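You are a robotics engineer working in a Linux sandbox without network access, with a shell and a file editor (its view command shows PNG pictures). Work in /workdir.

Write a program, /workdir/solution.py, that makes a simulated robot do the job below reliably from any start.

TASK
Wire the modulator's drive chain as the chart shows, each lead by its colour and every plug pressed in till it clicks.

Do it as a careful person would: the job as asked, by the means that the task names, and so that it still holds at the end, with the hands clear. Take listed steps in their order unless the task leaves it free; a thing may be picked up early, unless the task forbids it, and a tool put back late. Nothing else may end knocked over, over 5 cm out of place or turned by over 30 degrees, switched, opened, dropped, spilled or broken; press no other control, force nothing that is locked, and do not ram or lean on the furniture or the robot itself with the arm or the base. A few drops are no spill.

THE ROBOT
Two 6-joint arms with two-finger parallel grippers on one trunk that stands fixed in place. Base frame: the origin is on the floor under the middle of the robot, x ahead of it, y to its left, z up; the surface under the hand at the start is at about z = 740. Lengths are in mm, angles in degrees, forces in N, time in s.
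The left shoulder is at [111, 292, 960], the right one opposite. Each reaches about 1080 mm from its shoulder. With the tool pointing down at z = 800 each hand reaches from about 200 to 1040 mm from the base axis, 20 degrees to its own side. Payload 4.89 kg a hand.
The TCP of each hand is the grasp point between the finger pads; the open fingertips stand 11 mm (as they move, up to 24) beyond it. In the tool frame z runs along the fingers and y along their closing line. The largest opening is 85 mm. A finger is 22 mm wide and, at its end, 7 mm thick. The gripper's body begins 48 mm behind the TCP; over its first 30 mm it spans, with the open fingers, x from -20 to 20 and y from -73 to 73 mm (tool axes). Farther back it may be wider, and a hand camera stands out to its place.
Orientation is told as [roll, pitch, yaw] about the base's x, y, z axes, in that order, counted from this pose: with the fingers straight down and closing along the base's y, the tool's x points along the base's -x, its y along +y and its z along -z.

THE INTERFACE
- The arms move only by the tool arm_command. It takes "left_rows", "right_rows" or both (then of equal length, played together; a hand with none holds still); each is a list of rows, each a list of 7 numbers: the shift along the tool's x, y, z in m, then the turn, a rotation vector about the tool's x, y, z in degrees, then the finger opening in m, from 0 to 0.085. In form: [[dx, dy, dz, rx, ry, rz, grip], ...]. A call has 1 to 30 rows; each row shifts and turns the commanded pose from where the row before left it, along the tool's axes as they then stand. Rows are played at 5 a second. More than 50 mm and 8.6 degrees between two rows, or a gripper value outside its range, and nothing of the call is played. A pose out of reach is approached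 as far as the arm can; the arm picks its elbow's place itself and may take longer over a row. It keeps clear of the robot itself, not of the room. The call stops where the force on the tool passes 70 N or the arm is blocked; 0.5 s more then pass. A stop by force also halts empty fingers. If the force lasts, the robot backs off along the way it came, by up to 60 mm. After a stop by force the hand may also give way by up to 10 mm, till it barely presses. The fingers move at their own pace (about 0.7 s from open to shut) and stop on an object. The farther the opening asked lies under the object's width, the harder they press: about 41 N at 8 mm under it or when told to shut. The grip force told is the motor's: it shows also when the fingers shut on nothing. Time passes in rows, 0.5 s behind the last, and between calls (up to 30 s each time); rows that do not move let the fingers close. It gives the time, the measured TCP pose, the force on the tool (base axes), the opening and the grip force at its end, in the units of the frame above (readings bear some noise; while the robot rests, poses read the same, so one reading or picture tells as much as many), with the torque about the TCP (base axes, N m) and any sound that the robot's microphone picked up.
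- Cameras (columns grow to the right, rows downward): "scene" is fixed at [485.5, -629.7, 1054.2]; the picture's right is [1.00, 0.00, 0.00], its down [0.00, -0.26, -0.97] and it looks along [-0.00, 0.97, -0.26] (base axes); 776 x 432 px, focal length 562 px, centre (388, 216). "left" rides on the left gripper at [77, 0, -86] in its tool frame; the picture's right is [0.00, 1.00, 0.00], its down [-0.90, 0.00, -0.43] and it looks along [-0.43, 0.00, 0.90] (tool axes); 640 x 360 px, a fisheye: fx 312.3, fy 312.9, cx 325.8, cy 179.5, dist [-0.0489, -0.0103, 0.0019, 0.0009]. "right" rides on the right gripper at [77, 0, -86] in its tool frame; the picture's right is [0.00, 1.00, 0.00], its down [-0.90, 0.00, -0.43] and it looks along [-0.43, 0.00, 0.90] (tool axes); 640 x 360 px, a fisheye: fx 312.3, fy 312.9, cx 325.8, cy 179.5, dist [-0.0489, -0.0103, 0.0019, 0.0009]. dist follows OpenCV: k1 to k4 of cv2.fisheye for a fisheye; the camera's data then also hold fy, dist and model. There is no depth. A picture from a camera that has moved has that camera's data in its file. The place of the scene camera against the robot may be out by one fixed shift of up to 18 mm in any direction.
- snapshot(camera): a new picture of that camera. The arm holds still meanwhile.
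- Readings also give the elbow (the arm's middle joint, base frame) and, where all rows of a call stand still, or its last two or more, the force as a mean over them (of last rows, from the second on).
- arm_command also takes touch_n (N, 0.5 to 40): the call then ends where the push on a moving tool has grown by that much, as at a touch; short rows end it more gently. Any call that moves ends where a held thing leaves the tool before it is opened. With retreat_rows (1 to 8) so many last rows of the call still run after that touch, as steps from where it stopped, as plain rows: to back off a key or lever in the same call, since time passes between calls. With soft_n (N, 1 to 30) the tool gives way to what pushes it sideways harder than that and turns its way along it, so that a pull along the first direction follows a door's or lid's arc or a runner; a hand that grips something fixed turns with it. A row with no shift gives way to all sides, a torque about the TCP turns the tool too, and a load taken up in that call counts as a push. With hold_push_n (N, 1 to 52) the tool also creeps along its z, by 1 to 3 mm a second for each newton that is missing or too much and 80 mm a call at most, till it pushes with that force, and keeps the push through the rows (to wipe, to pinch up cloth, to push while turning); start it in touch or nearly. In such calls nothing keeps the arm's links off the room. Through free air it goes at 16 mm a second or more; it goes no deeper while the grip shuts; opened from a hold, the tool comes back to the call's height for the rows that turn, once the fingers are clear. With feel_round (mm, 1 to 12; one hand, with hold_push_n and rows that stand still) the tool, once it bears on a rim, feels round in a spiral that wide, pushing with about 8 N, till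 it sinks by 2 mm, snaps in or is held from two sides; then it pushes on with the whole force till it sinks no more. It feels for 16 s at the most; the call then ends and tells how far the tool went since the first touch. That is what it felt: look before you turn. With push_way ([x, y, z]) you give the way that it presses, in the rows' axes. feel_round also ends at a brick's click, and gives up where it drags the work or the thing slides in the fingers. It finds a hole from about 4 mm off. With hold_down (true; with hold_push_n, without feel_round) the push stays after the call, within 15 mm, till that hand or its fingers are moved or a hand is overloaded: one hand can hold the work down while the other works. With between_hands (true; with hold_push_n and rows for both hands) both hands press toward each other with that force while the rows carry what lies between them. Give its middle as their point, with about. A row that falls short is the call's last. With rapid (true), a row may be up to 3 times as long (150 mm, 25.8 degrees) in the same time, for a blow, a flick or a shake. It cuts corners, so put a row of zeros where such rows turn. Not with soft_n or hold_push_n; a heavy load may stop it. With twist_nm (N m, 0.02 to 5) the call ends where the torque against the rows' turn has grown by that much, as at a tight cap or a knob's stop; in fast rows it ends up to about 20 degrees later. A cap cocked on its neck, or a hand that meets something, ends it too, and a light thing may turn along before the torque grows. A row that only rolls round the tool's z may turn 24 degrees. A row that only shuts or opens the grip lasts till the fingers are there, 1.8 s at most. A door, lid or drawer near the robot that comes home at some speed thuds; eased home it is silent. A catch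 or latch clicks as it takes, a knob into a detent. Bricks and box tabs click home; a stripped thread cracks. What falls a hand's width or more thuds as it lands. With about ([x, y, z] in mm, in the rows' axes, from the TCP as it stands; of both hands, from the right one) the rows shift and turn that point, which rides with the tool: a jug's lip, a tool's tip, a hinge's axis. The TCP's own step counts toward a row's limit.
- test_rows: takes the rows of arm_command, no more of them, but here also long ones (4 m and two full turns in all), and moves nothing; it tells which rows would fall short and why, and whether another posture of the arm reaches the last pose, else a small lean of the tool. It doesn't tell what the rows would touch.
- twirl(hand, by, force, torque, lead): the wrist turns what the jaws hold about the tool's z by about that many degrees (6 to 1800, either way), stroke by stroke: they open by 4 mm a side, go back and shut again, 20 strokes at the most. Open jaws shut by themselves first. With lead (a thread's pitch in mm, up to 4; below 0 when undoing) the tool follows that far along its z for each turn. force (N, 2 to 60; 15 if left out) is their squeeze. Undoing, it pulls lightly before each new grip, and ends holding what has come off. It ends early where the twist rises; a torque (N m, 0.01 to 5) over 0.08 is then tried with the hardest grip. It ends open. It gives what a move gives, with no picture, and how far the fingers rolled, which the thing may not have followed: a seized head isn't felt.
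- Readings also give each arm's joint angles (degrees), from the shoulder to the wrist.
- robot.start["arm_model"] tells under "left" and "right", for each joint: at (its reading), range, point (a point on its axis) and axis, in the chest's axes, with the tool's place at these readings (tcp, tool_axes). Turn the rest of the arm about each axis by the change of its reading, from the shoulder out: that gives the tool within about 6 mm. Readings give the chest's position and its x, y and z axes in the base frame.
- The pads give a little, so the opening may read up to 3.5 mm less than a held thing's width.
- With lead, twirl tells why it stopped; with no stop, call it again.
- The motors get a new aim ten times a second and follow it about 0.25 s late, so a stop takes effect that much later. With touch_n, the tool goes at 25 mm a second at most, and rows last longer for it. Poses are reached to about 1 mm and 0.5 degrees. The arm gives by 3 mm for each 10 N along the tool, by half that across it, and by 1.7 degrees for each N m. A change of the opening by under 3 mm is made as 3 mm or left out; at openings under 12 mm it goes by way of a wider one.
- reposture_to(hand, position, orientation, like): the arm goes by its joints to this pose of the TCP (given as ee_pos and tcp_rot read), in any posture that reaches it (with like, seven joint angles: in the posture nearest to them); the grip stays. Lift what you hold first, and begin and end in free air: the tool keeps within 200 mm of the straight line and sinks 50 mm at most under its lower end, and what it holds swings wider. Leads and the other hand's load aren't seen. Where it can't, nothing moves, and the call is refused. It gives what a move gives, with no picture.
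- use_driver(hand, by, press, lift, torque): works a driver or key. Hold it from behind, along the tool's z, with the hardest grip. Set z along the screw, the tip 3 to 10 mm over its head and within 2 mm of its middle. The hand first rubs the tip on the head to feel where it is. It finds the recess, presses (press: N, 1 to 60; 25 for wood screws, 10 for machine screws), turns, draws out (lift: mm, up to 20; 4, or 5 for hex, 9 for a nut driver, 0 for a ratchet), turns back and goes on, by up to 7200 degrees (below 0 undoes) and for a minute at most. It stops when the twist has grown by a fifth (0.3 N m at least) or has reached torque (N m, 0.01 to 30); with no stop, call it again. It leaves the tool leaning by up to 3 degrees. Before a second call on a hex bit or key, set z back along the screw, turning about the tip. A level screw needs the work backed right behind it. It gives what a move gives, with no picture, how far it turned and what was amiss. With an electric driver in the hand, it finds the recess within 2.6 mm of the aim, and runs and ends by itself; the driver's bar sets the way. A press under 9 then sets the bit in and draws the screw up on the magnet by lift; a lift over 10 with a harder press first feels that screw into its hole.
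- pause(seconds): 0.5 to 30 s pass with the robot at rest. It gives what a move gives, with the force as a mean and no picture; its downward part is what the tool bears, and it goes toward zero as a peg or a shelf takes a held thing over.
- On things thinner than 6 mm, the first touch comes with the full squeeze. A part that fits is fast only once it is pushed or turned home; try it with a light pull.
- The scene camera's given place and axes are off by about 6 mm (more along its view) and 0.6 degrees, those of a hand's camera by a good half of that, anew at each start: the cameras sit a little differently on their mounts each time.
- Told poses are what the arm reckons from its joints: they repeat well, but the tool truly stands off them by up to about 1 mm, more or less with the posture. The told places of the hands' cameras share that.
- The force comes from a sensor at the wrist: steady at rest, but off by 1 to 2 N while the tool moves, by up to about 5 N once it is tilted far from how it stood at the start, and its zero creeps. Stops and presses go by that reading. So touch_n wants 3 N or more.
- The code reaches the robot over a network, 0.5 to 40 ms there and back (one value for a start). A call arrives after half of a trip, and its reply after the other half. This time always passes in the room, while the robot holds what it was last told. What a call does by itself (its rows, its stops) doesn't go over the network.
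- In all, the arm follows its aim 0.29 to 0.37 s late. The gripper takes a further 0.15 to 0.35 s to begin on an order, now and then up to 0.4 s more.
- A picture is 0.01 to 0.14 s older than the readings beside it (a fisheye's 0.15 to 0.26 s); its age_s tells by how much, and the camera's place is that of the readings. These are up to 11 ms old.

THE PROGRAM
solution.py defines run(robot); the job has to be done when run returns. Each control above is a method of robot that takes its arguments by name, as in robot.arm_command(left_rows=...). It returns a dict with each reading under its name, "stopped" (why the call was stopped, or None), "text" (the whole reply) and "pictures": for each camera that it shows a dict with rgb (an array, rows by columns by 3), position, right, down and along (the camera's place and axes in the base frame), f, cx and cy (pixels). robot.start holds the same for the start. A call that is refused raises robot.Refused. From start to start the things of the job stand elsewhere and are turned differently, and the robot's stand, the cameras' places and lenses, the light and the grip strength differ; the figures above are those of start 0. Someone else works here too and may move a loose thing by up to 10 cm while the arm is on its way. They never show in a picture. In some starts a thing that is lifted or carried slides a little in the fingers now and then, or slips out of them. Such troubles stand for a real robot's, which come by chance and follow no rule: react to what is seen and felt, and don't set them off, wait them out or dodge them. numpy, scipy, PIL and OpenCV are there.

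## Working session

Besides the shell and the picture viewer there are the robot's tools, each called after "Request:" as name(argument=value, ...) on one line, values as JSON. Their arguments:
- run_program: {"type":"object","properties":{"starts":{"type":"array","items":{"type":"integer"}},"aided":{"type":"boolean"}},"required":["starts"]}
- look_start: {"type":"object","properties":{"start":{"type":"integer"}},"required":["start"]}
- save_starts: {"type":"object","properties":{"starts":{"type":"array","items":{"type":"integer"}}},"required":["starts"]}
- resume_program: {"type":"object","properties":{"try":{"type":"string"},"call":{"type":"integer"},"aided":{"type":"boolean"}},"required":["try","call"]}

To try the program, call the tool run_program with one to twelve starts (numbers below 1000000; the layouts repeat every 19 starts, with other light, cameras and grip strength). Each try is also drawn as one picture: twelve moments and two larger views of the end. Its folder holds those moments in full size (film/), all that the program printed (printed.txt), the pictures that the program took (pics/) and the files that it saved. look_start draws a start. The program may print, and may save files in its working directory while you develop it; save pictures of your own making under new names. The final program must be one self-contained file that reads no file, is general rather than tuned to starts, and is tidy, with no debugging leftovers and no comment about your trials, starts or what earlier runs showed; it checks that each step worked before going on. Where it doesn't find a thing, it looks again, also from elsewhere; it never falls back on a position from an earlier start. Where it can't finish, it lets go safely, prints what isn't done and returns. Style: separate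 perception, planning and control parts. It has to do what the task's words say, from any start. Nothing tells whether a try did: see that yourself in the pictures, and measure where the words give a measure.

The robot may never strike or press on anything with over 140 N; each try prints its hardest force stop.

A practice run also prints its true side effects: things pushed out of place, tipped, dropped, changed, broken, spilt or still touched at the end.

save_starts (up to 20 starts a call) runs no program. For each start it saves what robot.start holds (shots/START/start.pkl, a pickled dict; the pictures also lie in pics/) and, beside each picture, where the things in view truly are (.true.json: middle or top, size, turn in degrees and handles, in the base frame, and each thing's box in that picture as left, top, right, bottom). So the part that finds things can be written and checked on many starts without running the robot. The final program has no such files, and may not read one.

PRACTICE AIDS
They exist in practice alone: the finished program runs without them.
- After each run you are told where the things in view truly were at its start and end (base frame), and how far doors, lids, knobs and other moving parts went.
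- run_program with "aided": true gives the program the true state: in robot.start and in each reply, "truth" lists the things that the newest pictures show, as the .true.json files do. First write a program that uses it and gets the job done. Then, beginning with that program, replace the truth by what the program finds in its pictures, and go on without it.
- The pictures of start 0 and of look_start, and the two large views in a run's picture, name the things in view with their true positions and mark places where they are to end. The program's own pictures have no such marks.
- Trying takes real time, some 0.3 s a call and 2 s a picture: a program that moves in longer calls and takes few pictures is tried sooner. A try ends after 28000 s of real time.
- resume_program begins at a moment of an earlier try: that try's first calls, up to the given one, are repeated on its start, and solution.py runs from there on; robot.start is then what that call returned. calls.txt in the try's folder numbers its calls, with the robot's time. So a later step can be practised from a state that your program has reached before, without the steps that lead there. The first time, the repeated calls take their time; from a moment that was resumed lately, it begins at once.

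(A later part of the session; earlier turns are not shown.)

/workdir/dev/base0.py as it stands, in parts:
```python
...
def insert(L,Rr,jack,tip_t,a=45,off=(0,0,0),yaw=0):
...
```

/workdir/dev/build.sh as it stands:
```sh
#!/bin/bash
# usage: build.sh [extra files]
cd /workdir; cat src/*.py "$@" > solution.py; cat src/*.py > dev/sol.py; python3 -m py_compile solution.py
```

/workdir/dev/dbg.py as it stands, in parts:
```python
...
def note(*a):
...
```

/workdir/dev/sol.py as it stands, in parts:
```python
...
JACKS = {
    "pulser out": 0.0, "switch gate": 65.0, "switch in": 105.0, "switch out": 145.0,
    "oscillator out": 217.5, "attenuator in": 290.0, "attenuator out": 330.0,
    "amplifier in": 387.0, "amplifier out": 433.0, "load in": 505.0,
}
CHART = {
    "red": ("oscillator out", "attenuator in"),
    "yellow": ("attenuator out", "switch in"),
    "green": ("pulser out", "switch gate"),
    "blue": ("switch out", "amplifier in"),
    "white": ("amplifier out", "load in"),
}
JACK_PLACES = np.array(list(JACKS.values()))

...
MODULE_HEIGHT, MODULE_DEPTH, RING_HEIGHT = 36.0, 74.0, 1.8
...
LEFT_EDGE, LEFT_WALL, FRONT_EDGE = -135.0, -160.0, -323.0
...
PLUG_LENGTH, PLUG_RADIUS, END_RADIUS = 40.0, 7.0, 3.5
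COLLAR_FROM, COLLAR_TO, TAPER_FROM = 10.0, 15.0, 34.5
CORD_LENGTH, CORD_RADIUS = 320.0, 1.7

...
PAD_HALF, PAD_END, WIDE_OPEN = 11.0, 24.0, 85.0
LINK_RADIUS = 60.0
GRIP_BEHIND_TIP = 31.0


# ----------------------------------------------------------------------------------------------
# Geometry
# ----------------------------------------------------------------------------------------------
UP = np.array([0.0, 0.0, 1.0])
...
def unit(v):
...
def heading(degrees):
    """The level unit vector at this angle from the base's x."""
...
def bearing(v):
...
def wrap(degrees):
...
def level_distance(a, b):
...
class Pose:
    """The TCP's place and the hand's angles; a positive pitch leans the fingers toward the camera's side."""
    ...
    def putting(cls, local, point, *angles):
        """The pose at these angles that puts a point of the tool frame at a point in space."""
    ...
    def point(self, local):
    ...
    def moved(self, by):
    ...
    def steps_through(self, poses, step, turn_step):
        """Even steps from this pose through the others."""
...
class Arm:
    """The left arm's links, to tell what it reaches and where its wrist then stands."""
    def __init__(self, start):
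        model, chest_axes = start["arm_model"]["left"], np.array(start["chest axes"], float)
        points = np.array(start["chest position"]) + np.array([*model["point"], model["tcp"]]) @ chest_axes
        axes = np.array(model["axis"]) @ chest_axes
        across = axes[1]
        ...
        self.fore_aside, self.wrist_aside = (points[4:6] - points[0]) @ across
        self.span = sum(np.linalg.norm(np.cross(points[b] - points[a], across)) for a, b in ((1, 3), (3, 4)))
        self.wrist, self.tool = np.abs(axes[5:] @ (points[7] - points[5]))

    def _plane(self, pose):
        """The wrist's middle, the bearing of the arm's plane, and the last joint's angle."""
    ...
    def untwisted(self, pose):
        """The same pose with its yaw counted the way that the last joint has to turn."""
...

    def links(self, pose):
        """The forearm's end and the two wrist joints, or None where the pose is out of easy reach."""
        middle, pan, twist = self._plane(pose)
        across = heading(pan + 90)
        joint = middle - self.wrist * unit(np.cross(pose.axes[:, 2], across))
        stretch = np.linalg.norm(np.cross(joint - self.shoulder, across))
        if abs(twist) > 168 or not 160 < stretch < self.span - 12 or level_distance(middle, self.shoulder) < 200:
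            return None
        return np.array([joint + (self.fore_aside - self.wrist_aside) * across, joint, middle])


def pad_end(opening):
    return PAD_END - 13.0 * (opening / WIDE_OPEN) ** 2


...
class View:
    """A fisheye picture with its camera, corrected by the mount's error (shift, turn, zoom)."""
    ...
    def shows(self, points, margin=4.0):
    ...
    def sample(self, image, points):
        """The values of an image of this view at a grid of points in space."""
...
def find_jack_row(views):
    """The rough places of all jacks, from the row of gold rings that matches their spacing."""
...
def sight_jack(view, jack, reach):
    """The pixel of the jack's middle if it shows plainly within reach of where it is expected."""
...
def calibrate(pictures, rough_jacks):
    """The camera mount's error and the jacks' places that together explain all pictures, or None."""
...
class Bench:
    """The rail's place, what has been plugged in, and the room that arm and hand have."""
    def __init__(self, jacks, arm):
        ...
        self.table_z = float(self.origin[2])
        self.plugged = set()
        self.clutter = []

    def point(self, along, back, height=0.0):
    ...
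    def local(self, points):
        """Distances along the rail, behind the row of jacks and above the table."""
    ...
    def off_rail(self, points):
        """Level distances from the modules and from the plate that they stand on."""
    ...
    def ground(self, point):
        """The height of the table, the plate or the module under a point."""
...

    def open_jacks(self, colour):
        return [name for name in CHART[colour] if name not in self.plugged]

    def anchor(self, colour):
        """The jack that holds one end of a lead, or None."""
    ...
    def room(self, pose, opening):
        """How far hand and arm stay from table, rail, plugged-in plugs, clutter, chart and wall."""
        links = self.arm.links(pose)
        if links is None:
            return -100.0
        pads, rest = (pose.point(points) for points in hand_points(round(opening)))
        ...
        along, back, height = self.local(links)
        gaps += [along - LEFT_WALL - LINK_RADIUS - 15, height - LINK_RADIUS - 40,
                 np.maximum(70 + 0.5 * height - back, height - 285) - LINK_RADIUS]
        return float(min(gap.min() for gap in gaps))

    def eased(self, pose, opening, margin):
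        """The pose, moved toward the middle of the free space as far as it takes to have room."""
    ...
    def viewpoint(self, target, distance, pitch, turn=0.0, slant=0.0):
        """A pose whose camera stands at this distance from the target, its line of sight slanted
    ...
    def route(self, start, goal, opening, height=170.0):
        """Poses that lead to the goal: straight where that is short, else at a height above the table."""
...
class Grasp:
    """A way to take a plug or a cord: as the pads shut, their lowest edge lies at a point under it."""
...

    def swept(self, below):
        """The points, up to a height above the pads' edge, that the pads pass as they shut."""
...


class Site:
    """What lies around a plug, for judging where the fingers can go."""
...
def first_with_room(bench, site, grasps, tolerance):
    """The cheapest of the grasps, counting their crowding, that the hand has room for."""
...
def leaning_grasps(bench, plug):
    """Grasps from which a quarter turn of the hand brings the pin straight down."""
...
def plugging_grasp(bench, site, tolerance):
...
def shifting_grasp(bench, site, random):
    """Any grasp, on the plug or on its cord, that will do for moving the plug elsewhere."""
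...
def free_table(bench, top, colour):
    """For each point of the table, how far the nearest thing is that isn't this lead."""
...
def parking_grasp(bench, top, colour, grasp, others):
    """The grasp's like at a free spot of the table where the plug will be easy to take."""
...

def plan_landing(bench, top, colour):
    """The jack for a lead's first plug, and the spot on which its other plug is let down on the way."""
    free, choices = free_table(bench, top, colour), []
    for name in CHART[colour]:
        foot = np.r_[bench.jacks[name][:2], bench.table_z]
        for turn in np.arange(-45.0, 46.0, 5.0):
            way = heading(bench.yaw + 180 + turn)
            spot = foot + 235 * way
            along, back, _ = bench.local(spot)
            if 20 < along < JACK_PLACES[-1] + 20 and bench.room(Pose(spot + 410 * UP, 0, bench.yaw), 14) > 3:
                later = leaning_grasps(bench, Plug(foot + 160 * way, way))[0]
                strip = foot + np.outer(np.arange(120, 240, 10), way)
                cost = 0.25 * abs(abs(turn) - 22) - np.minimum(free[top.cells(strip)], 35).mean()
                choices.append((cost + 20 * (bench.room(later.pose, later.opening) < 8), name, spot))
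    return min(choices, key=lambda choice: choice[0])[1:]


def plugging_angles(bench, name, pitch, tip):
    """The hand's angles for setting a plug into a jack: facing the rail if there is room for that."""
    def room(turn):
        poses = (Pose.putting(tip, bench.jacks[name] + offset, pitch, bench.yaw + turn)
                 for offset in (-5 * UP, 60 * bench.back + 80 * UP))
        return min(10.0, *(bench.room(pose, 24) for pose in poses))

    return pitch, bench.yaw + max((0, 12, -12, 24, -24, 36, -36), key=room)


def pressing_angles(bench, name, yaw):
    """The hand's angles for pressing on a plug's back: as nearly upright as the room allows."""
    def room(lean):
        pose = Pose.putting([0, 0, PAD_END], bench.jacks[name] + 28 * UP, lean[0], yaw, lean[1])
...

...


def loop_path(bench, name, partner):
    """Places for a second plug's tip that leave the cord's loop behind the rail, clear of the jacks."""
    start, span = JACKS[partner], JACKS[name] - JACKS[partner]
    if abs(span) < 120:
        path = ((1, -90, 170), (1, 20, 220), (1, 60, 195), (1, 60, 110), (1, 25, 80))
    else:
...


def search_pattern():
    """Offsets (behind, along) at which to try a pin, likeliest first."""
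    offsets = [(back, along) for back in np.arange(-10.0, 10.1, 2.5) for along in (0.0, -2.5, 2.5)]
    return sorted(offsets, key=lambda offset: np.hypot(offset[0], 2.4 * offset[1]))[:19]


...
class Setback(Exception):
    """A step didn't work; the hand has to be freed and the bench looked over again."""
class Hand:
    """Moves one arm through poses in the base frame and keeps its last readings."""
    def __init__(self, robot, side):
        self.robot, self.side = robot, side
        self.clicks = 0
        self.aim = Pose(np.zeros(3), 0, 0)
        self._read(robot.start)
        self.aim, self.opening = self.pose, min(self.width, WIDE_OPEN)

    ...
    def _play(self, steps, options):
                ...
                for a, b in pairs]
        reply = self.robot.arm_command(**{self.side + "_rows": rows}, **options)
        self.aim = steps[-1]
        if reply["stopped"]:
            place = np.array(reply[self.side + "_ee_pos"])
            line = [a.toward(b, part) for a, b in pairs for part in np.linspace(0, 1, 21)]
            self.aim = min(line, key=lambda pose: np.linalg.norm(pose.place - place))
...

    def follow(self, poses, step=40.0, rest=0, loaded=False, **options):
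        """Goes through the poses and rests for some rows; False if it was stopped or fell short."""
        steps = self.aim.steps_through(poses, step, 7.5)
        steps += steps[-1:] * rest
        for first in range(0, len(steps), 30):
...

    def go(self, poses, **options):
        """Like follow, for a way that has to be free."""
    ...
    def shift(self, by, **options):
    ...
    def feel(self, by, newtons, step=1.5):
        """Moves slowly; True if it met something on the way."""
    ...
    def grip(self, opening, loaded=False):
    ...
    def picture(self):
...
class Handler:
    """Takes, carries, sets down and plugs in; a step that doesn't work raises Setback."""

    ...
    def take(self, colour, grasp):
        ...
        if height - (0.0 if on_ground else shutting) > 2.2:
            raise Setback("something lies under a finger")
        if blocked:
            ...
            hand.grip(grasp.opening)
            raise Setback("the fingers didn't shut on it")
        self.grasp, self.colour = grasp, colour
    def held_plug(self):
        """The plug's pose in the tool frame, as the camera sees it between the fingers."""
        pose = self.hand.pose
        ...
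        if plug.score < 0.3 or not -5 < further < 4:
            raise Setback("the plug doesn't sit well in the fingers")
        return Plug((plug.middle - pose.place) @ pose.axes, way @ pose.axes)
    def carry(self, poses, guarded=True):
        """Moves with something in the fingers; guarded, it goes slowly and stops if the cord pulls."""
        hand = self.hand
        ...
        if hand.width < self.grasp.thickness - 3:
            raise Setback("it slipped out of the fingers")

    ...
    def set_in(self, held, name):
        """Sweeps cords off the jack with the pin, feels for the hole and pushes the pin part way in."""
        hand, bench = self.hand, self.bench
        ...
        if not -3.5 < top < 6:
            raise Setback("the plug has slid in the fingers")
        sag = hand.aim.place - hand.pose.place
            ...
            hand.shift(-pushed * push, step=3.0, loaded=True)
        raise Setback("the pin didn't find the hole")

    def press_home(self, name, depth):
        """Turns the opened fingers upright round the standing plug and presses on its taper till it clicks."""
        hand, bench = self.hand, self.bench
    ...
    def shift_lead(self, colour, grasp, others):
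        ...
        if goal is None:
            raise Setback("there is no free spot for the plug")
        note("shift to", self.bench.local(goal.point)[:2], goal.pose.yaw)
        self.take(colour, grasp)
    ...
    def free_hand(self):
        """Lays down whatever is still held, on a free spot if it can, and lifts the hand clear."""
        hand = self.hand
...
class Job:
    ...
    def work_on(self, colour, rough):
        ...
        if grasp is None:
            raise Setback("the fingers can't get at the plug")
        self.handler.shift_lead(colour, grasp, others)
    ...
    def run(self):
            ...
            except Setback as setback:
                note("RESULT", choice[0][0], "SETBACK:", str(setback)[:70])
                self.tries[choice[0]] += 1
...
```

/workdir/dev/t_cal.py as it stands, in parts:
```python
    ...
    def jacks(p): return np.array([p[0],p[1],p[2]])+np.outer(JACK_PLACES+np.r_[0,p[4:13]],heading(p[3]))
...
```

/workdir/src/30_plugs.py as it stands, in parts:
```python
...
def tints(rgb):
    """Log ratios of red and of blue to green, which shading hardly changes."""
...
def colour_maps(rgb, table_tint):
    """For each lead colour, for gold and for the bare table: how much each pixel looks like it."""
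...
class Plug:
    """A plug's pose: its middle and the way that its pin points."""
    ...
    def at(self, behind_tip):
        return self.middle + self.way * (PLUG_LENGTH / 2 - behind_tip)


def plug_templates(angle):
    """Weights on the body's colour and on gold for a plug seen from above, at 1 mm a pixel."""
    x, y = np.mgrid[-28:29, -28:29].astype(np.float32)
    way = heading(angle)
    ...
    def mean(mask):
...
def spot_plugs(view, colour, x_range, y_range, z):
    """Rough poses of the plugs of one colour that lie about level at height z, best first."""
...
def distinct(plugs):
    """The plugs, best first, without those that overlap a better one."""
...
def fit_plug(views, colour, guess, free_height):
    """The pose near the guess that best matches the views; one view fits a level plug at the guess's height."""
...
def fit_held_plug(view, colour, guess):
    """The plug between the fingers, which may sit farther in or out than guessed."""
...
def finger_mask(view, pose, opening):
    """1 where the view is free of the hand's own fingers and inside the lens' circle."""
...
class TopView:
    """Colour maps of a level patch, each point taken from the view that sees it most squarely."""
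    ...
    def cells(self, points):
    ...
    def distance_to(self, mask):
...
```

```bash
cd /workdir && mkdir -p old/src2 && cp src/*.py old/src2/ && python3 - <<'E'
import re
def sub(f,a,b,n=1):
    s=open(f).read(); assert s.count(a)>=1,(f,a); open(f,'w').write(s.replace(a,b) if n==0 else s.replace(a,b,n))
h,g,p,c,sc,j=['src/'+x+'.py' for x in ('00_head','10_geometry','40_plan','50_hand','60_scout','70_job')]
sub(h,'''LINK_RADIUS = 60.0
GRIP_BEHIND_TIP = 31.0
''','''GRIP_BEHIND_TIP = 31.0

# The room that the elbow, the forearm's end and the two wrist joints need around them.
LINK_RADII = np.array([64.0, 72.0, 72.0, 72.0])
''')
sub(h,'''CORD_LENGTH, CORD_RADIUS = 320.0, 1.7''','''SEATED_DEPTH, CORD_RADIUS = 9.5, 1.7''')
sub(h,'''JACK_PLACES = np''','''PARTNER = {name: other for pair in CHART.values() for name, other in (pair, pair[::-1])}
JACK_PLACES = np''')
sub(g,'''        self.span = sum(np.linalg.norm(np.cross(points[b] - points[a], across)) for a, b in ((1, 3), (3, 4)))
''','''        self.upper, self.fore = (np.linalg.norm(np.cross(points[b] - points[a], across)) for a, b in ((1, 3), (3, 4)))
''')
s=open(g).read(); a=s.index('    def links(self'); b=s.index('def pad_end')
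s=s[:a]+'''    def links(self, pose):
        """The elbow, the forearm's end and the two wrist joints, and whether the pose is within easy reach."""
        middle, pan, twist = self._plane(pose)
        across = heading(pan + 90)
        joint = middle - self.wrist * unit(np.cross(pose.axes[:, 2], across))
        root, end = self.shoulder + self.fore_aside * across, joint + (self.fore_aside - self.wrist_aside) * across
        stretch, way = np.linalg.norm(end - root), unit(end - root)
        ahead = min((stretch ** 2 + self.upper ** 2 - self.fore ** 2) / (2 * stretch), self.upper)
        elbow = root + ahead * way + np.sqrt(self.upper ** 2 - ahead ** 2) * np.cross(way, across)
        easy = abs(twist) < 168 and 160 < stretch < self.upper + self.fore - 12 and level_distance(middle, self.shoulder) > 200
        return np.array([elbow, end, joint, middle]), easy


'''+s[b:]; open(g,'w').write(s)
sub(p,'''        links = self.arm.links(pose)
        if links is None:
''','''        links, easy = self.arm.links(pose)
        if not easy:
''')
sub(p,'''        gaps += [along - LEFT_WALL - LINK_RADIUS - 15, height - LINK_RADIUS - 40,
                 np.maximum(70 + 0.5 * height - back, height - 285) - LINK_RADIUS]
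        return float(min(gap.min() for gap in gaps))
''','''        gaps += [along - LEFT_WALL - LINK_RADII, height - LINK_RADII - 28,
                 np.maximum(82 + 0.5 * height - back, height - 273) - LINK_RADII]
        return float(min(gap.min() for gap in gaps))

    def off_wall(self, pose):
        """The pose, moved along the rail if the arm would else come too near the wall."""
        for _ in range(3):
            lack = np.max(LEFT_WALL + LINK_RADII - self.local(self.arm.links(pose)[0])[0])
            if lack <= 0:
                break
            pose = pose.moved(min(lack, 60.0) * self.along)
        return pose
''')
sub(p,'''    def open_jacks(self, colour):''','''    @staticmethod
    def side(name):
        """1 if the jack for the same lead's other end lies farther along the rail, else -1."""
        return np.sign(JACKS[PARTNER[name]] - JACKS[name])

    def open_jacks(self, colour):''')
sub(p,'''    def swept(self, below):''','''    def lying_plug(self, pose):
        """Where the plug of a leaning grasp should lie while the hand stands at this pose."""
        way = -heading(pose.yaw)
        return Plug(pose.point(self.edge) + (PLUG_RADIUS - 0.8) * UP + (GRIP_BEHIND_TIP - PLUG_LENGTH / 2) * way, way)

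    def swept(self, below):''')
s=open(p).read(); a=s.index('def plan_landing'); b=s.index('def pressing_angles')
s=s[:a]+'''def plan_landing(bench, top, colour):
    """The jack for a lead's first plug, and the spot on which its other plug is let down on the way.

    The spot lies aslant toward the lead's other jack, so that the cord passes well beside the first plug.
    """
    free, choices = free_table(bench, top, colour), []
    for name in CHART[colour]:
        foot = np.r_[bench.jacks[name][:2], bench.table_z]
        for turn in np.arange(20.0, 51.0, 5.0):
            way = heading(bench.yaw + 180 + bench.side(name) * turn)
            spot = foot + 235 * way
            cramped = bench.local(spot)[0] > JACK_PLACES[-1] + 20 or bench.room(Pose(spot + 410 * UP, 0, bench.yaw), 14) < 3
            later = leaning_grasps(bench, Plug(foot + 160 * way, way))[0]
            strip = foot + np.outer(np.arange(120, 240, 10), way)
            cost = 0.4 * abs(turn - 38) - np.minimum(free[top.cells(strip)], 30).mean()
            choices.append((cost + 100 * cramped + 20 * (bench.room(later.pose, later.opening) < 8), name, spot))
    return min(choices, key=lambda choice: choice[0])[1:]


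def plugging_angles(bench, name, pitch, tip, turn=0.0):
    """The hand's angles for setting a plug into a jack, turned from facing the rail as wished if there is room."""
    def room(angle):
        poses = (Pose.putting(tip, bench.jacks[name] + offset, pitch, bench.yaw + angle)
                 for offset in (-5 * UP, 60 * bench.back + 80 * UP))
        return min(8.0, *(bench.room(pose, 24) for pose in poses))

    return pitch, bench.yaw + max(sorted(range(-36, 37, 6), key=lambda angle: abs(angle - turn)), key=room)


'''+s[b:]
s=s.replace('''def loop_path(bench, name, partner):
    """Places for a second plug's tip that leave the cord's loop behind the rail, clear of the jacks."""
    start, span = JACKS[partner], JACKS[name] - JACKS[partner]
''','''def loop_path(bench, name):
    """Places for a second plug's tip that leave the cord's loop behind the rail, clear of the jacks."""
    start, span = JACKS[PARTNER[name]], JACKS[name] - JACKS[PARTNER[name]]
''').replace('''"""Offsets (behind, along) at which to try a pin, likeliest first."""
    offsets = [(back, along) for back in np.arange(-10.0, 10.1, 2.5) for along in (0.0, -2.5, 2.5)]''','''"""Offsets (ahead of the hand, beside it) at which to try a pin, likeliest first."""
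    offsets = [(ahead, aside) for ahead in np.arange(-10.0, 10.1, 2.5) for aside in (0.0, -2.5, 2.5)]''')
open(p,'w').write(s)
sub('src/30_plugs.py','''        return self.middle + self.way * (PLUG_LENGTH / 2 - behind_tip)
''','''        return self.middle + self.way * (PLUG_LENGTH / 2 - behind_tip)

    def seen_from(self, pose):
        """The same plug in the tool frame of a hand at this pose."""
        return Plug((self.middle - pose.place) @ pose.axes, self.way @ pose.axes)
''')
# hand
sub(c,'''        self.clicks = 0
''','''        self.clicks = 0
        self.keep_clear = lambda pose: pose
''')
sub(c,'''        reply = self.robot.arm_command(**{self.side + "_rows": rows}, **options)
''','''        try:
            reply = self.robot.arm_command(**{self.side + "_rows": rows}, **options)
        except self.robot.Refused as refusal:
            raise Setback("a move was refused: " + str(refusal)) from refusal
''')
sub(c,'''        steps = self.aim.steps_through(poses, step, 7.5)
''','''        steps = [self.keep_clear(pose) for pose in self.aim.steps_through(poses, step, 7.5)]
        steps = self.aim.steps_through(steps, 48.0, 8.0)
''')
E
cat > src/60_scout.py <<'E'


# ----------------------------------------------------------------------------------------------
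# Control: looking
# ----------------------------------------------------------------------------------------------

class Scout:
    """Carries the hand's camera about to find the rail, the plugs and what lies around them."""

    def __init__(self, hand, arm):
        self.hand, self.arm = hand, arm
        self.mount = self.bench = self.table_tint = self.top = None
        self.plugs = {}
        self.not_plugs = []

    def travel(self, goal, opening):
        self.hand.opening = opening
        self.hand.go(self.bench.route(self.hand.aim, goal, opening), rest=2)

    def look(self):
        hand = self.hand
        view = View(hand.picture(), self.mount)
        if self.table_tint is None:
            strip = np.array([[self.bench.point(along, back) for along in range(0, 500, 5)]
                              for back in range(-280, -80, 5)])
            self.table_tint = np.median(tints(view.sample(view.rgb, strip))[view.shows(strip)], axis=0)
        view.maps = colour_maps(view.rgb, self.table_tint)
        view.maps["open"] = finger_mask(view, hand.pose, min(hand.width, WIDE_OPEN))
        return view

    def look_from(self, pose):
        self.travel(pose, WIDE_OPEN)
        return self.look()

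    def find_rail(self):
        """Finds the row of jacks from above, then measures it and the camera's mount from close by."""
        views = []
        for x, y in ((560, 300), (640, 120), (700, 300), (500, 120)):
            self.hand.follow([Pose([x, y, 1030], 10, 0)], rest=2)
            views.append(View(self.hand.picture()))
            rough = find_jack_row(views[-1:])
            rough = find_jack_row(views) if rough is None else rough
            if rough is None:
                continue
            self.bench, pictures = Bench(rough, self.arm), []
            for index, pitch, turn, slant in ((1, 20, 0, 5), (2, -35, 0, 45), (3, 5, 50, 20), (5, 30, 0, -15),
                                              (7, 5, -50, 20), (7, -35, 0, 45), (8, 15, 0, 10)):
                self.travel(self.bench.viewpoint(rough[index], 205.0, pitch, turn, slant), WIDE_OPEN)
                pictures.append(self.hand.picture())
            found = calibrate(pictures, rough)
            if found is not None:
                self.mount, self.bench = found[0], Bench(found[1], self.arm)
                self.hand.keep_clear = self.bench.off_wall
                note("rail", found[1][0], self.bench.yaw)
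                return
        raise Setback("the row of jacks wasn't found")

    def survey(self, again=False):
        """Looks over the table in front of the rail for lying plugs and for things in the way."""
        bench = self.bench
        stations, distance = ((20.0, 160.0, 300.0, 440.0, 580.0), 300.0) if again else ((50.0, 270.0, 490.0), 370.0)
        views = [self.look_from(bench.viewpoint(bench.point(along, -125), distance, 22))
                 for along in stations[::1 if bench.local(self.hand.aim.place)[0] < 270 else -1]]
        corners = np.array([bench.point(along, back) for along in (-150, 720) for back in (-330, 90)])
        (x0, y0, _), (x1, y1, _) = corners.min(axis=0), corners.max(axis=0)
        self.top = TopView(views, (x0, x1), (y0, y1), bench.table_z + CORD_RADIUS, 1.0)
        for colour in CHART:
            found = []
            for view in views if bench.open_jacks(colour) else []:
                for rough in spot_plugs(view, colour, (x0, x1), view.eye[1] + np.array([-190, 190]),
                                        bench.table_z + PLUG_RADIUS):
                    if bench.off_rail(rough.middle)[0] > 5 and not any(
                            name == colour and level_distance(place, rough.middle) < 8 for name, place in self.not_plugs):
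                        plug = fit_plug([view], colour, rough, False)
                        plug.score += rough.score - 0.25 * (bench.local(rough.middle)[1] > -70 and rough.middle[1] < y1 - 110)
                        found.append(plug)
            self.plugs[colour] = [plug for plug in distinct(found)
                                  if plug.score > (0.85 if again else 1.1)][:len(bench.open_jacks(colour))]
        bulky = self.top.bulky(sum(self.plugs.values(), []))
        along, back, _ = bench.local(self.top.grid)
        bulky &= (back > FRONT_EDGE + 20) & (along > LEFT_EDGE + 30) & ((back < -75) | (along > JACK_PLACES[-1] + 75))
        bench.clutter = [(self.top, self.top.distance_to(bulky))]
        note("survey", {c[0]: [(*np.round(bench.local(p.middle)[:2]).astype(int), int(bearing(-p.way))) for p in v] for c, v in self.plugs.items() if bench.open_jacks(c)})

    def site(self, colour, plug, top=None):
        others = [other for other in sum(self.plugs.values(), []) if level_distance(other.middle, plug.middle) > 9]
        return Site(top or self.top, colour, plug, others)

    def inspect(self, colour, rough):
        """Measures a plug from two near views and gives its site."""
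        bench = self.bench
        main = bench.viewpoint(rough.middle + 15 * bench.back, 195.0, 20)
        side = unit(np.cross(UP, rough.way))
        side *= np.sign(side @ (bench.point(250, -200) - rough.middle)) or 1.0
        views = [self.look_from(pose) for pose in (bench.eased(main.moved(80 * side), WIDE_OPEN, 12), main)]
        x, y, z = rough.middle
        near = [plug for view in views[::-1] for plug in spot_plugs(view, colour, (x - 60, x + 60), (y - 60, y + 60), z)
                if level_distance(plug.middle, rough.middle) < 14]
        plug = max((fit_plug(views, colour, guess, True) for guess in near[:3]), key=lambda p: p.score, default=None)
        if plug is None or plug.score < 0.35:
            self.not_plugs.append((colour, rough.middle))
            raise Setback("no plug lies there")
        note("inspect", colour, bench.local(plug.middle), bearing(-plug.way), "rise", np.degrees(np.arcsin(plug.way[2])), plug.score)
        return self.site(colour, plug, TopView(views[1:], (x - 150, x + 150), (y - 150, y + 150),
                                               bench.table_z + CORD_RADIUS, 0.5))

    def empty_jacks(self):
        """The jacks whose holes show."""
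        bench, empty = self.bench, set()
        for along in (70.0, 255.0, 440.0):
            view = self.look_from(bench.viewpoint(bench.point(along, 0, MODULE_HEIGHT), 260.0, -5, 0, 25))
            empty |= {name for name, jack in bench.jacks.items()
                      if abs(JACKS[name] - along) < 93 and sight_jack(view, jack + RING_HEIGHT * UP, 1.5) is not None}
        return empty
E
cat > src/70_job.py <<'E'


# ----------------------------------------------------------------------------------------------
# Control: handling a plug
# ----------------------------------------------------------------------------------------------

class Handler:
    """Takes, carries, sets down and plugs in; a step that doesn't work raises Setback."""

    def __init__(self, hand, scout):
        self.hand, self.scout, self.bench = hand, scout, scout.bench
        self.grasp = self.colour = None

    def shut_on(self, colour, grasp):
        hand = self.hand
        hand.grip(0.0, loaded=True)
        note("grip", hand.width)
        if not grasp.thickness - 3 < hand.width < grasp.thickness + 2:
            hand.grip(grasp.opening, loaded=True)
            raise Setback("the fingers didn't shut on it")
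        self.grasp, self.colour = grasp, colour

    def take(self, colour, grasp):
        hand, bench = self.hand, self.bench
        pose = bench.arm.untwisted(grasp.pose)
        shutting = (pad_end(grasp.thickness) - pad_end(grasp.opening)) * np.cos(np.radians(pose.pitch))
        on_ground = grasp.point[2] - bench.ground(grasp.point) < 1
        self.scout.travel(pose.moved(60 * UP), grasp.opening)
        hand.shift(pose.place - hand.pose.place + 60 * UP)
        blocked = hand.feel(-44 * UP, 4, 5.0) or hand.feel((-20.0 - shutting if on_ground else -16.0) * UP, 4)
        height = hand.pose.point(grasp.edge)[2] + shutting - grasp.point[2]
        note("touch", blocked, height, "pitch", pose.pitch, "yaw", pose.yaw, "cost", grasp.cost, grasp.thickness)
        if height - (0.0 if on_ground else shutting) > 2.9:
            raise Setback("something lies under a finger")
        if blocked:
            hand.shift((0.6 + shutting) * UP)
        self.shut_on(colour, grasp)

    def held_plug(self):
        """The plug's pose in the tool frame, as the camera sees it between the fingers."""
        guess = self.grasp.lying_plug(self.hand.pose)
        plug = fit_held_plug(self.scout.look(), self.colour, guess)
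        further = (plug.middle - guess.middle) @ guess.way
        note("held", further, plug.score)
        if plug.score < 0.14 or not -5 < further < 4:
            raise Setback("the plug doesn't sit well in the fingers")
        return plug.seen_from(self.hand.pose)

    def carry(self, poses, guarded=True):
        """Moves with something in the fingers; guarded, it goes slowly and stops if the cord pulls."""
        hand = self.hand
        poses = [self.bench.arm.untwisted(pose) for pose in poses]
        tilt = max(abs(pose.pitch - hand.aim.pitch) for pose in poses)
        hand.go(poses, rest=1, step=20.0, **({"touch_n": 5.0 + tilt / 15.0} if guarded else {}))
        if hand.width < self.grasp.thickness - 3:
            raise Setback("it slipped out of the fingers")

    def set_down(self, goal):
        hand, bench = self.hand, self.bench
        line = np.linspace(hand.aim.place, goal.pose.place, 12)
        height = 150.0 if bench.off_rail(line)[0].min() < 25 else 85.0
        self.carry(bench.route(hand.aim, goal.pose.moved(35 * UP), goal.thickness, height))
        hand.feel(-22 * UP, 4, 4.0) or hand.feel(-16 * UP, 3.5)
        hand.shift(1.0 * UP)
        self.let_go()

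    def let_go(self):
        hand = self.hand
        hand.grip(min(max(hand.width + 9.0, 16.0), WIDE_OPEN), loaded=True)
        self.grasp = None
        hand.feel(60 * UP, 12, 5.0)

    def bring_first(self, held, other):
        """Lifts the whole lead, lets its other plug down on a free spot and brings the held one over a jack."""
        hand, bench = self.hand, self.bench
        name, spot = plan_landing(bench, self.scout.top, self.colour)
        jack, way, side = bench.jacks[name], unit((bench.jacks[name] - spot) * [1, 1, 0]), bench.side(name)
        angles = plugging_angles(bench, name, self.grasp.pose.pitch - 90, held.at(0), -18 * side)
        note("landing", name, bench.local(spot)[:2], angles)

        def upright(place, turn=0.0):
            return bench.eased(Pose(place, 0, bench.yaw - side * turn), 14, 8)

        self.carry([hand.aim.moved(70 * UP)])
        over = np.r_[other[:2], bench.table_z]
        self.carry(bench.route(hand.aim, upright(over + 200 * UP), 14, 130.0), guarded=False)
        self.carry([upright(over + 410 * UP)])
        self.carry([upright(spot + 410 * UP, 85)], guarded=False)
        hand.grip(0.0)
        self.scout.look()  # dev
        self.carry([upright(spot + 345 * UP + 15 * way, 85), upright(spot + 290 * UP + 110 * way, 85),
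                    upright(spot + 235 * UP + 190 * way, 60), Pose.putting(held.at(0), jack + 90 * UP - 30 * way, *angles)],
                   guarded=False)
        return name

    def bring_second(self, held):
        hand, bench = self.hand, self.bench
        name, = bench.open_jacks(self.colour)
        angles = plugging_angles(bench, name, self.grasp.pose.pitch - 90, held.at(0))
        self.carry([hand.aim.moved(70 * UP)])
        along, back, _ = bench.local(hand.aim.point(held.middle))
        start = bench.eased(Pose.putting(held.middle, bench.point(along, min(back, -100), 110), *angles), 14, 5)
        self.carry(bench.route(hand.aim, start, 14, 110.0), guarded=False)
        self.carry([bench.eased(Pose.putting(held.at(0), place, *angles), 14, 3) for place in loop_path(bench, name)])
        return name

    def set_in(self, held, name, sweep):
        """Sweeps cords off the jack with the pin, feels for the hole and pushes the pin part way in."""
        hand = self.hand
        jack, angles, clicks = self.bench.jacks[name], hand.aim.angles, hand.clicks
        forward, sideways = heading(hand.aim.yaw), heading(hand.aim.yaw + 90)
        push = -UP + 0.12 * forward

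        def at(ahead, aside, height):
            return Pose.putting(held.at(0), jack + ahead * forward + aside * sideways + height * UP, *angles)

        def tip_height():
            return hand.pose.point(held.at(0))[2] - jack[2]

        top = np.inf
        for ahead, aside in ((-15, 0), (-9, 9), (-9, -9)):
            self.carry([at(ahead, aside, 14)])
            if hand.feel(-20 * UP, 4, 1.2):
                top = min(top, tip_height())
            if top < 2.2:
                break
        note("top", top)
        if not -3.5 < top < 6:
            raise Setback("the plug has slid in the fingers")
        sag = hand.aim.place - hand.pose.place
        ring = [(ahead, aside)] + [(-sweep * x, 8 * y) for x, y, _ in map(heading, range(0, 391, 30))]
        hand.follow([at(*offset, top + 1.3).moved(sag) for offset in ring], step=5.0, touch_n=4.5)
        self.scout.look()  # dev
        for offset in search_pattern():
            goal = at(*offset, top + 2.0)
            self.carry([goal.moved(hand.aim.place - hand.pose.place)], guarded=False)
            hand.shift(goal.place - hand.pose.place, rest=2)
            rest, pushed = hand.force, 0.0
            for step in (4.5, 1.5, 1.5, 1.5, 1.5, 1.5, 1.5):
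                hand.shift(step * push, step=1.5, rest=2, loaded=True)
                pushed += step
                depth, force = top - tip_height(), hand.force[2] - rest[2]
                if hand.clicks > clicks or depth > 6 or force > (13.0 if depth > 0.6 else 7.5):
                    break
            note(" probe", offset, "depth", depth, "force", hand.force - rest)
            if hand.clicks > clicks or depth > 2.3:
                hand.shift(-0.3 * max(force - 2, 0.0) * push, rest=1, loaded=True)
                return depth
            hand.shift(-pushed * push, step=3.0, loaded=True)
        raise Setback("the pin didn't find the hole")

    def press_home(self, name, depth):
        """Turns the opened fingers upright round the standing plug and presses on its taper till it clicks."""
        hand, bench = self.hand, self.bench
        jack, clicks = bench.jacks[name], hand.clicks
        goal = Pose.putting([0, 0, PAD_END], jack + (PLUG_LENGTH - depth - 1.5) * UP,
                            *pressing_angles(bench, name, hand.aim.yaw))
        hand.go([goal.moved(3 * UP)], step=5.0, rest=1)
        hand.shift(goal.place - hand.pose.place, rest=1)
        rest = hand.force[2]
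        hand.grip(5.0, loaded=True)
        for _ in range(16):
            height = hand.pose.point([0, 0, PAD_END])[2] - jack[2]
            if hand.clicks > clicks or hand.force[2] - rest > 52 or height < 22:
                break
            hand.shift(-2.2 * UP, step=1.1, rest=2, loaded=True)
        note("press", hand.clicks > clicks, "last", height, hand.force[2] - rest, hand.width)
        hand.shift(0.4 * max(hand.force[2] - rest, 0.0) * UP, step=4.0, loaded=True)

    def draw_out(self, colour, name, depth):
        """Takes a plug that stands in a jack and pulls; gives its pose in the tool frame, or None if it holds fast."""
        hand, bench = self.hand, self.bench
        grasp = Grasp(bench.jacks[name], 45.0, bench.yaw, 24.0, 2 * PLUG_RADIUS)
        held = grasp.lying_plug(grasp.pose).seen_from(grasp.pose)
        pose = Pose.putting(held.at(0), bench.jacks[name] - depth * UP,
                            *plugging_angles(bench, name, -45.0, held.at(0), -18 * bench.side(name)))
        approach = 45 * pose.axes[:, 2]
        self.scout.travel(pose.moved(-approach), grasp.opening)
        if hand.feel(pose.place - hand.pose.place, 6, 3.0):
            raise Setback("the fingers can't get round the standing plug")
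        self.shut_on(colour, grasp)
        hand.shift(40 * UP, step=2.0, loaded=True)
        hand.grip(0.0)
        note("drawn", hand.width)
        if hand.width < grasp.thickness - 3:
            self.let_go()
            return None
        bench.plugged.discard(name)
        return held

    def plug_in(self, colour, held, other):
        """Brings the held plug to its jack and seats it; one that doesn't click is drawn out and set in anew."""
        hand, bench = self.hand, self.bench
        name = self.bring_first(held, other) if bench.anchor(colour) is None else self.bring_second(held)
        for sweep in (15.0, 24.0, 28.0):
            clicks = hand.clicks
            depth = self.set_in(held, name, sweep)
            hand.grip(24.0, loaded=True)
            self.grasp = None
            bench.plugged.add(name)
            if hand.clicks == clicks:
                self.press_home(name, depth)
            self.let_go()
            note("RESULT", colour[0] + ("1" if bench.open_jacks(colour) else "2"), "ok" if hand.clicks > clicks else "NOCLICK")
            if hand.clicks > clicks:
                return
            held = self.draw_out(colour, name, SEATED_DEPTH - 2.5)
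            if held is None:
                return
            self.carry([hand.aim.moved(50 * UP), hand.aim.moved(70 * UP + 45 * (bench.side(name) * bench.along + bench.back))])
        raise Setback("the plug doesn't click home")

    def shift_lead(self, colour, grasp, others):
        goal = parking_grasp(self.bench, self.scout.top, colour, grasp, others)
        if goal is None:
            raise Setback("there is no free spot for the plug")
        note("shift to", self.bench.local(goal.point)[:2], goal.pose.yaw)
        self.take(colour, grasp)
        self.scout.look()  # dev
        self.set_down(goal)
        note("RESULT", colour[0], "shifted")

    def free_hand(self):
        """Lays down whatever is still held, on a free spot if it can, and lifts the hand clear."""
        hand = self.hand
        if self.grasp is not None and hand.width > self.grasp.thickness - 3:
            goal = parking_grasp(self.bench, self.scout.top, self.colour, self.grasp, [])
            try:
                if goal is not None:
                    return self.set_down(goal)
            except Setback:
                pass
            if hand.width > self.grasp.thickness - 3:
                hand.feel((self.bench.ground(hand.pose.place) - hand.pose.point(self.grasp.edge)[2]) * UP, 4, 3.0)
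        return self.let_go()


# ----------------------------------------------------------------------------------------------
# The job
# ----------------------------------------------------------------------------------------------

class Job:
    ROUNDS = 20

    def __init__(self, robot):
        self.hand, self.idle_hand = Hand(robot, "left"), Hand(robot, "right")
        self.scout = Scout(self.hand, Arm(robot.start))
        self.bench = self.handler = None
        self.tries = dict.fromkeys(CHART, 0)
        self.random = np.random.default_rng(0).random

    def next_lead(self):
        """The chart's first unfinished lead; one that keeps failing waits for the others."""
        unfinished = [colour for colour in CHART if self.bench.open_jacks(colour)]
        return min(unfinished, key=lambda colour: self.tries[colour] // 5, default=None)

    def grasp_for(self, site):
        """A grasp on a plug or None, and whether it will do for plugging in or only for shifting."""
        tries = self.tries[site.colour]
        grasp = plugging_grasp(self.bench, site, 8.0 + 5 * tries) if tries % 3 != 2 else None
        if grasp is not None:
            return grasp, True
        return shifting_grasp(self.bench, site, lambda: 8 * tries * self.random()), False

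    def handiest(self, colour):
        def trouble(plug):
            grasp, direct = self.grasp_for(self.scout.site(colour, plug))
            return (300.0 if grasp is None else grasp.cost + 40 * (not direct)) + 15 * self.tries[colour] * self.random()

        plugs = self.scout.plugs[colour]
        return min(plugs, key=trouble) if len(plugs) > 1 else plugs[0]

    def begin_anew(self, colour):
        """Draws a lead's first plug out again, so as to lift the lead and lay its other end afresh."""
        name, = set(CHART[colour]) & self.bench.plugged
        held = self.handler.draw_out(colour, name, SEATED_DEPTH)
        if held is None:
            raise Setback("the plug doesn't come out")
        note("RESULT", colour[0], "anew")
        self.handler.plug_in(colour, held, self.bench.point(JACKS[name], -30))

    def work_on(self, colour):
        """One step with a lead: plugs one end in, or moves it to where it can be taken."""
        scout, handler = self.scout, self.handler
        scout.survey()
        if not scout.plugs[colour]:
            scout.survey(again=True)
        if self.bench.anchor(colour) is not None and (not scout.plugs[colour] or self.tries[colour] % 5 == 4):
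            return self.begin_anew(colour)
        if not scout.plugs[colour]:
            raise Setback("no plug of this lead is to be seen")
        rough = self.handiest(colour)
        others = [plug for plug in scout.plugs[colour] if plug is not rough]
        grasp, direct = self.grasp_for(scout.inspect(colour, rough))
        if grasp is None:
            raise Setback("the fingers can't get at the plug")
        if not direct:
            return handler.shift_lead(colour, grasp, others)
        handler.take(colour, grasp)
        return handler.plug_in(colour, handler.held_plug(), (others[0] if others else rough).at(60))

    def wire(self):
        for _ in range(self.ROUNDS):
            if self.next_lead() is None:
                self.bench.plugged -= self.scout.empty_jacks()
            colour = self.next_lead()
            if colour is None:
                return
            count = len(self.bench.plugged)
            try:
                self.work_on(colour)
            except Setback as setback:
                note("RESULT", colour[0], "SETBACK:", str(setback)[:70])
                self.handler.free_hand()
            self.tries[colour] = 0 if len(self.bench.plugged) > count else self.tries[colour] + 1

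    def run(self):
        try:
            self.idle_hand.follow([Pose([380, -560, 1080], 0, 0)])
            self.scout.find_rail()
            self.bench, self.handler = self.scout.bench, Handler(self.hand, self.scout)
            self.wire()
            self.scout.travel(self.bench.viewpoint(self.bench.point(250, -125), 370.0, 0), WIDE_OPEN)
        except Setback as setback:
            print("Stopped:", setback)
            self.hand.grip(WIDE_OPEN / 2, loaded=True)
            self.hand.feel(80 * UP, 12, 5.0)
        undone = [name for name in JACKS if self.bench is None or name not in self.bench.plugged]
        print("Not plugged in: " + ", ".join(undone) if undone else "All five leads are plugged in.")


def run(robot):
    Job(robot).run()
E
dev/build.sh dev/dbg.py && python3 dev/t_plan.py
```

```text
0 10 b(34,-181,16):10
     [(6, 15, 0, 4, 8), (-6, 9, 0, 0, 15), (0, 8, 0, 0, 15), (0, 15, 0, 0, 32)]
1 10 b(12,-160,15):10 b(64,-146,15):5
2 10 b(83,-164,23):5 r(103,-259,38):5
3 10 b(-86,-213,31):X b(-42,-186,31):X
     [(0, 15, 0, 0, 18), (-6, 9, 0, 0, 15), (0, 8, 0, 0, 15), (0, 15, 0, 0, 32)]
4 10 r(117,-233,32):5
5 10 b(-95,-156,14):X b(-44,-143,14):X
6 10 b(-9,-254,16):X b(42,-239,16):10 y(505,-157,-18):6 y(453,-141,-18):6
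     [(12, 15, 0, 7, 12), (-6, 9, 0, 0, 15), (0, 8, 0, 0, 15), (0, 15, 0, 0, 32)]
7 10 b(-72,-276,20):X b(-22,-258,20):X y(578,-186,-32):X y(532,-158,-32):X
8 10 b(-63,-162,-2):X b(-115,-159,-2):X
9 10 b(-71,-139,0):X b(-88,-134,7):X
10 10 r(16,-248,10):10
11 10 r(81,-128,26):5 r(129,-103,27):6
     [(0, 15, 0, 0, 11), (-6, 9, 0, 0, 15), (0, 8, 0, 0, 15), (0, 15, 0, 0, 32)]
12 10 
13 10 b(-52,-186,-14):5 b(-103,-173,-14):X
14 10 b(-39,-284,21):X b(11,-265,21):X
15 10 r(92,-204,30):5
16 10 
17 10 b(-72,-166,36):X b(-28,-135,36):X
18 10 b(-73,-146,24):X b(-24,-124,24):X
```

```bash
cd /workdir && python3 - <<'E'
def sub(f,a,b,n=1):
    s=open(f).read(); assert s.count(a)>=1,(f,a); open(f,'w').write(s.replace(a,b) if n==0 else s.replace(a,b,n))
h,g,p,c,sc,j=['src/'+x+'.py' for x in ('00_head','10_geometry','40_plan','50_hand','60_scout','70_job')]
sub(sc,'''                        plug.score += rough.score - 0.25 * (bench.local(rough.middle)[1] > -70 and rough.middle[1] < y1 - 110)
''','''                        plug.score += rough.score
''')
sub(sc,'''            self.plugs[colour] = [plug for plug in distinct(found)
                                  if plug.score > (0.85 if again else 1.1)][:len(bench.open_jacks(colour))]
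''','''            found = [plug for plug in distinct(found) if plug.score > (0.85 if again else 1.1)]
            found.sort(key=lambda plug: bench.off_rail(plug.middle)[1] < 12)
            self.plugs[colour] = found[:len(bench.open_jacks(colour))]
''')
sub(p,'''        self.plugged = set()
''','''        self.plugged, self.clicked = set(), set()
''')
s=open(j).read()
a=s.index('    def draw_out'); b=s.index('    def shift_lead')
s=s[:a]+'''    def seat(self, held, name, sweep=15.0):
        hand, clicks = self.hand, self.hand.clicks
        depth = self.set_in(held, name, sweep)
        hand.grip(24.0, loaded=True)
        self.grasp = None
        self.bench.plugged.add(name)
        if hand.clicks == clicks:
            self.press_home(name, depth)
        if hand.clicks > clicks:
            self.bench.clicked.add(name)
        note("RESULT", self.colour[0] + ("1" if self.bench.open_jacks(self.colour) else "2"), "ok" if hand.clicks > clicks else "NOCLICK")
        self.let_go()

    def plug_in(self, colour, grasp, other):
        self.take(colour, grasp)
        held = self.held_plug()
        self.seat(held, self.bring_first(held, other) if self.bench.anchor(colour) is None else self.bring_second(held))

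    def draw_out(self, colour, name, depth):
        """Takes a plug that stands in a jack and pulls; gives its pose in the tool frame, or None if it holds fast."""
        hand, bench = self.hand, self.bench
        grasp = Grasp(bench.jacks[name], 45.0, bench.yaw, 24.0, 2 * PLUG_RADIUS)
        held = grasp.lying_plug(grasp.pose).seen_from(grasp.pose)
        pose = Pose.putting(held.at(0), bench.jacks[name] - depth * UP,
                            *plugging_angles(bench, name, -45.0, held.at(0), -18 * bench.side(name)))
        self.scout.travel(pose.moved(-45 * pose.axes[:, 2]), grasp.opening)
        self.scout.look()  # dev
        if hand.feel(pose.place - hand.pose.place, 6, 3.0):
            raise Setback("the fingers can't get round the standing plug")
        self.shut_on(colour, grasp)
        rest, hardest = hand.force[2], 0.0
        for _ in range(8):
            hand.shift(4 * UP, step=2.0, rest=2, loaded=True)
            hardest = max(hardest, rest - hand.force[2])
        hand.shift(15 * UP, step=5.0, rest=2, loaded=True)
        note("drawn", hand.width, "pull", hardest)
        if hand.width > grasp.thickness - 3:
            bench.plugged.discard(name)
            bench.clicked.discard(name)
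            return held
        self.let_go()
        if hardest < 10:
            raise Setback("the fingers slipped off the standing plug")
        return None

    def seat_again(self, colour, name):
        """Draws out a plug that didn't click, trails its cord aside and seats it anew."""
        hand, bench = self.hand, self.bench
        held = self.draw_out(colour, name, SEATED_DEPTH - 2.5)
        if held is None:
            bench.clicked.add(name)
            return
        self.carry([hand.aim.moved(35 * UP), hand.aim.moved(55 * UP + 40 * (bench.side(name) * bench.along + bench.back))])
        self.seat(held, name, 25.0)

    def begin_anew(self, colour, name):
        """Draws a lead's first plug out again, so as to lift the lead and lay its other end afresh."""
        held = self.draw_out(colour, name, SEATED_DEPTH)
        if held is None:
            raise Setback("the plug doesn't come out")
        note("RESULT", colour[0], "anew")
        self.seat(held, self.bring_first(held, self.bench.point(JACKS[name], -30)))

'''+s[b:]
a=s.index('class Job:')
s=s[:a]+'''class Job:
    """Works through the chart, and decides what to try next where a step didn't work."""

    ROUNDS = 19

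    def __init__(self, robot):
        self.hand, self.idle_hand = Hand(robot, "left"), Hand(robot, "right")
        self.scout = Scout(self.hand, Arm(robot.start))
        self.bench = self.handler = None
        self.tries, self.rounds = dict.fromkeys(CHART, 0), dict.fromkeys(CHART, 0)
        self.random = np.random.default_rng(0).random

    def next_lead(self):
        """The chart's first unfinished lead; one that keeps failing waits for the others."""
        unfinished = [colour for colour in CHART if not self.bench.clicked >= set(CHART[colour])]
        return min(unfinished, key=lambda colour: self.rounds[colour] // 9, default=None)

    def grasp_for(self, site):
        """A grasp on a plug or None, and whether it will do for plugging in or only for shifting."""
        tries = self.tries[site.colour]
        grasp = plugging_grasp(self.bench, site, 8.0 + 5 * tries) if tries % 3 != 2 else None
        if grasp is not None:
            return grasp, True
        return shifting_grasp(self.bench, site, lambda: 8 * tries * self.random()), False

    def handiest(self, colour):
        def trouble(plug):
            grasp, direct = self.grasp_for(self.scout.site(colour, plug))
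            return (300.0 if grasp is None else grasp.cost + 40 * (not direct)) + 15 * self.tries[colour] * self.random()

        plugs = self.scout.plugs[colour]
        return min(plugs, key=trouble) if len(plugs) > 1 else plugs[0]

    def work_on(self, colour):
        """One step with a lead; False if that only moved a plug to where it can be taken."""
        scout, handler, bench = self.scout, self.handler, self.bench
        taken = [name for name in CHART[colour] if name in bench.plugged]
        if not bench.clicked >= set(taken):
            handler.seat_again(colour, next(name for name in taken if name not in bench.clicked))
            return True
        scout.survey()
        if not scout.plugs[colour]:
            scout.survey(again=True)
        if taken and (not scout.plugs[colour] or self.tries[colour] % 5 == 4):
            handler.begin_anew(colour, taken[0])
            return True
        if not scout.plugs[colour]:
            raise Setback("no plug of this lead is to be seen")
        rough = self.handiest(colour)
        others = [plug for plug in scout.plugs[colour] if plug is not rough]
        grasp, direct = self.grasp_for(scout.inspect(colour, rough))
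        if grasp is None:
            raise Setback("the fingers can't get at the plug")
        if direct:
            handler.plug_in(colour, grasp, (others[0] if others else rough).at(60))
        else:
            handler.shift_lead(colour, grasp, others)
        return direct

    def wire(self):
        for _ in range(self.ROUNDS):
            colour, progress = self.next_lead(), False
            try:
                progress = self.work_on(colour)
            except Setback as setback:
                note("RESULT", colour[0], "SETBACK:", str(setback)[:70])
                self.handler.free_hand()
            self.tries[colour] = 0 if progress else self.tries[colour] + 1
            self.rounds[colour] += 1
            if self.next_lead() is None:
                empty = self.scout.empty_jacks()
                note("RESULT", "empty", sorted(empty))
                self.bench.plugged -= empty
                self.bench.clicked -= empty
                if not empty:
                    return

    def run(self):
        try:
            self.idle_hand.follow([Pose([380, -560, 1080], 0, 0)])
            self.scout.find_rail()
            self.bench, self.handler = self.scout.bench, Handler(self.hand, self.scout)
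            self.wire()
            self.scout.travel(self.bench.viewpoint(self.bench.point(250, -125), 370.0, 0), WIDE_OPEN)
            self.scout.look()  # dev
        except Setback as setback:
            print("Stopped:", setback)
            self.hand.grip(WIDE_OPEN / 2, loaded=True)
            self.hand.feel(80 * UP, 12, 5.0)
        undone = [name for name in JACKS if self.bench is None or name not in self.bench.clicked]
        print("Not plugged in: " + ", ".join(undone) if undone else "All five leads are plugged in.")


def run(robot):
    Job(robot).run()
'''
open(j,'w').write(s)
E
dev/build.sh dev/dbg.py && cat > dev/t_plan2.py <<'E'
import sys,pickle,json,glob,numpy as np,time
sys.path.insert(0,'dev'); from sol import *
xy={0:(613,440),1:(663,440),2:(613,490),3:(613,540),4:(663,440),5:(663,440),6:(763,440),7:(763,440),8:(663,440),9:(663,440),10:(613,440),11:(563,490),12:(663,490),13:(663,440),14:(613,440),15:(663,440),16:(663,440),17:(763,440),18:(663,440)}
class NoSite:
    def __init__(s,p): s.plug=p; s.cord=[]
    def crowding(s,*a): return 0
for s in range(19):
    st=pickle.load(open(f'shots/{s}/start.pkl','rb'))
    b=Bench(np.array([[xy[s][0],xy[s][1]-d,776.] for d in JACK_PLACES]),Arm(st))
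    pl={}
    for f in glob.glob(f'shots/{s}/pics/*.true.json'):
        t=json.load(open(f)); t=t if isinstance(t,list) else t['things']
        for x in t:
            if 'plug' in x['name']: pl[(x['name'][0],tuple(x['centre']))]=x
    out=[]
    for (c,m),x in sorted(pl.items()):
        p=Plug(m,heading(x['yaw']-90)); g=first_with_room(b,NoSite(p),leaning_grasps(b,p),1)
        if g is None:
            t=time.time(); g=shifting_grasp(b,NoSite(p),lambda:0)
            out.append(f"{c}({b.local(p.middle)[0]:.0f},{b.local(p.middle)[1]:.0f},{bearing(-p.way):.0f}):"+('X' if g is None else f'p{g.pose.pitch:.0f} y{wrap(g.pose.yaw):.0f} c{g.cost:.0f}')+f' {time.time()-t:.1f}s')
    if out: print(s,' | '.join(out))
    if s in (0,3,6,11):
        g=Grasp(b.jacks['load in'],45.,0,24,14); held=g.lying_plug(g.pose).seen_from(g.pose)
        print('   ',[ (round(plugging_angles(b,n,-45,held.at(0),-18*b.side(n))[1])) for n in JACKS], [round(b.room(b.viewpoint(b.point(a,0,36),260.,-5,0,25),85)) for a in (70,255,440)])
E
python3 dev/t_plan2.py
```

```text
    [6, 18, -18, -18, -18, 18, 18, 18, -18, 18] [49, 144, 149]
3 b(-86,-213,31):p-20 y49 c8 0.0s | b(-42,-186,31):p0 y31 c0 0.0s
    [-6, 18, -18, -18, -18, 18, 18, 18, -18, 18] [75, 149, 149]
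5 b(-95,-156,14):p-35 y49 c16 0.0s | b(-44,-143,14):p-20 y32 c8 0.0s
6 b(-9,-254,16):p-20 y16 c3 0.0s
    [12, 18, -18, -18, -18, 18, 18, 18, -18, 18] [45, 149, 149]
7 b(-72,-276,20):p-35 y38 c11 0.0s | b(-22,-258,20):p-20 y20 c3 0.0s | y(578,-186,-32):p0 y-32 c0 0.0s | y(532,-158,-32):p0 y-32 c0 0.0s
8 b(-63,-162,-2):p35 y-37 c16 0.0s | b(-115,-159,-2):X 0.1s
9 b(-71,-139,0):p-35 y35 c16 0.0s | b(-88,-134,7):p-35 y42 c16 0.0s
    [0, 18, -18, -18, -18, 18, 18, 18, -18, 18] [66, 149, 149]
13 b(-103,-173,-14):p48 y-49 c18 0.1s
14 b(-39,-284,21):p0 y21 c2 0.0s | b(11,-265,21):p0 y21 c0 0.0s
17 b(-72,-166,36):p-35 y36 c5 0.0s | b(-28,-135,36):p-20 y36 c3 0.0s
18 b(-73,-146,24):p-35 y42 c11 0.0s | b(-24,-124,24):p-20 y24 c3 0.0s
```

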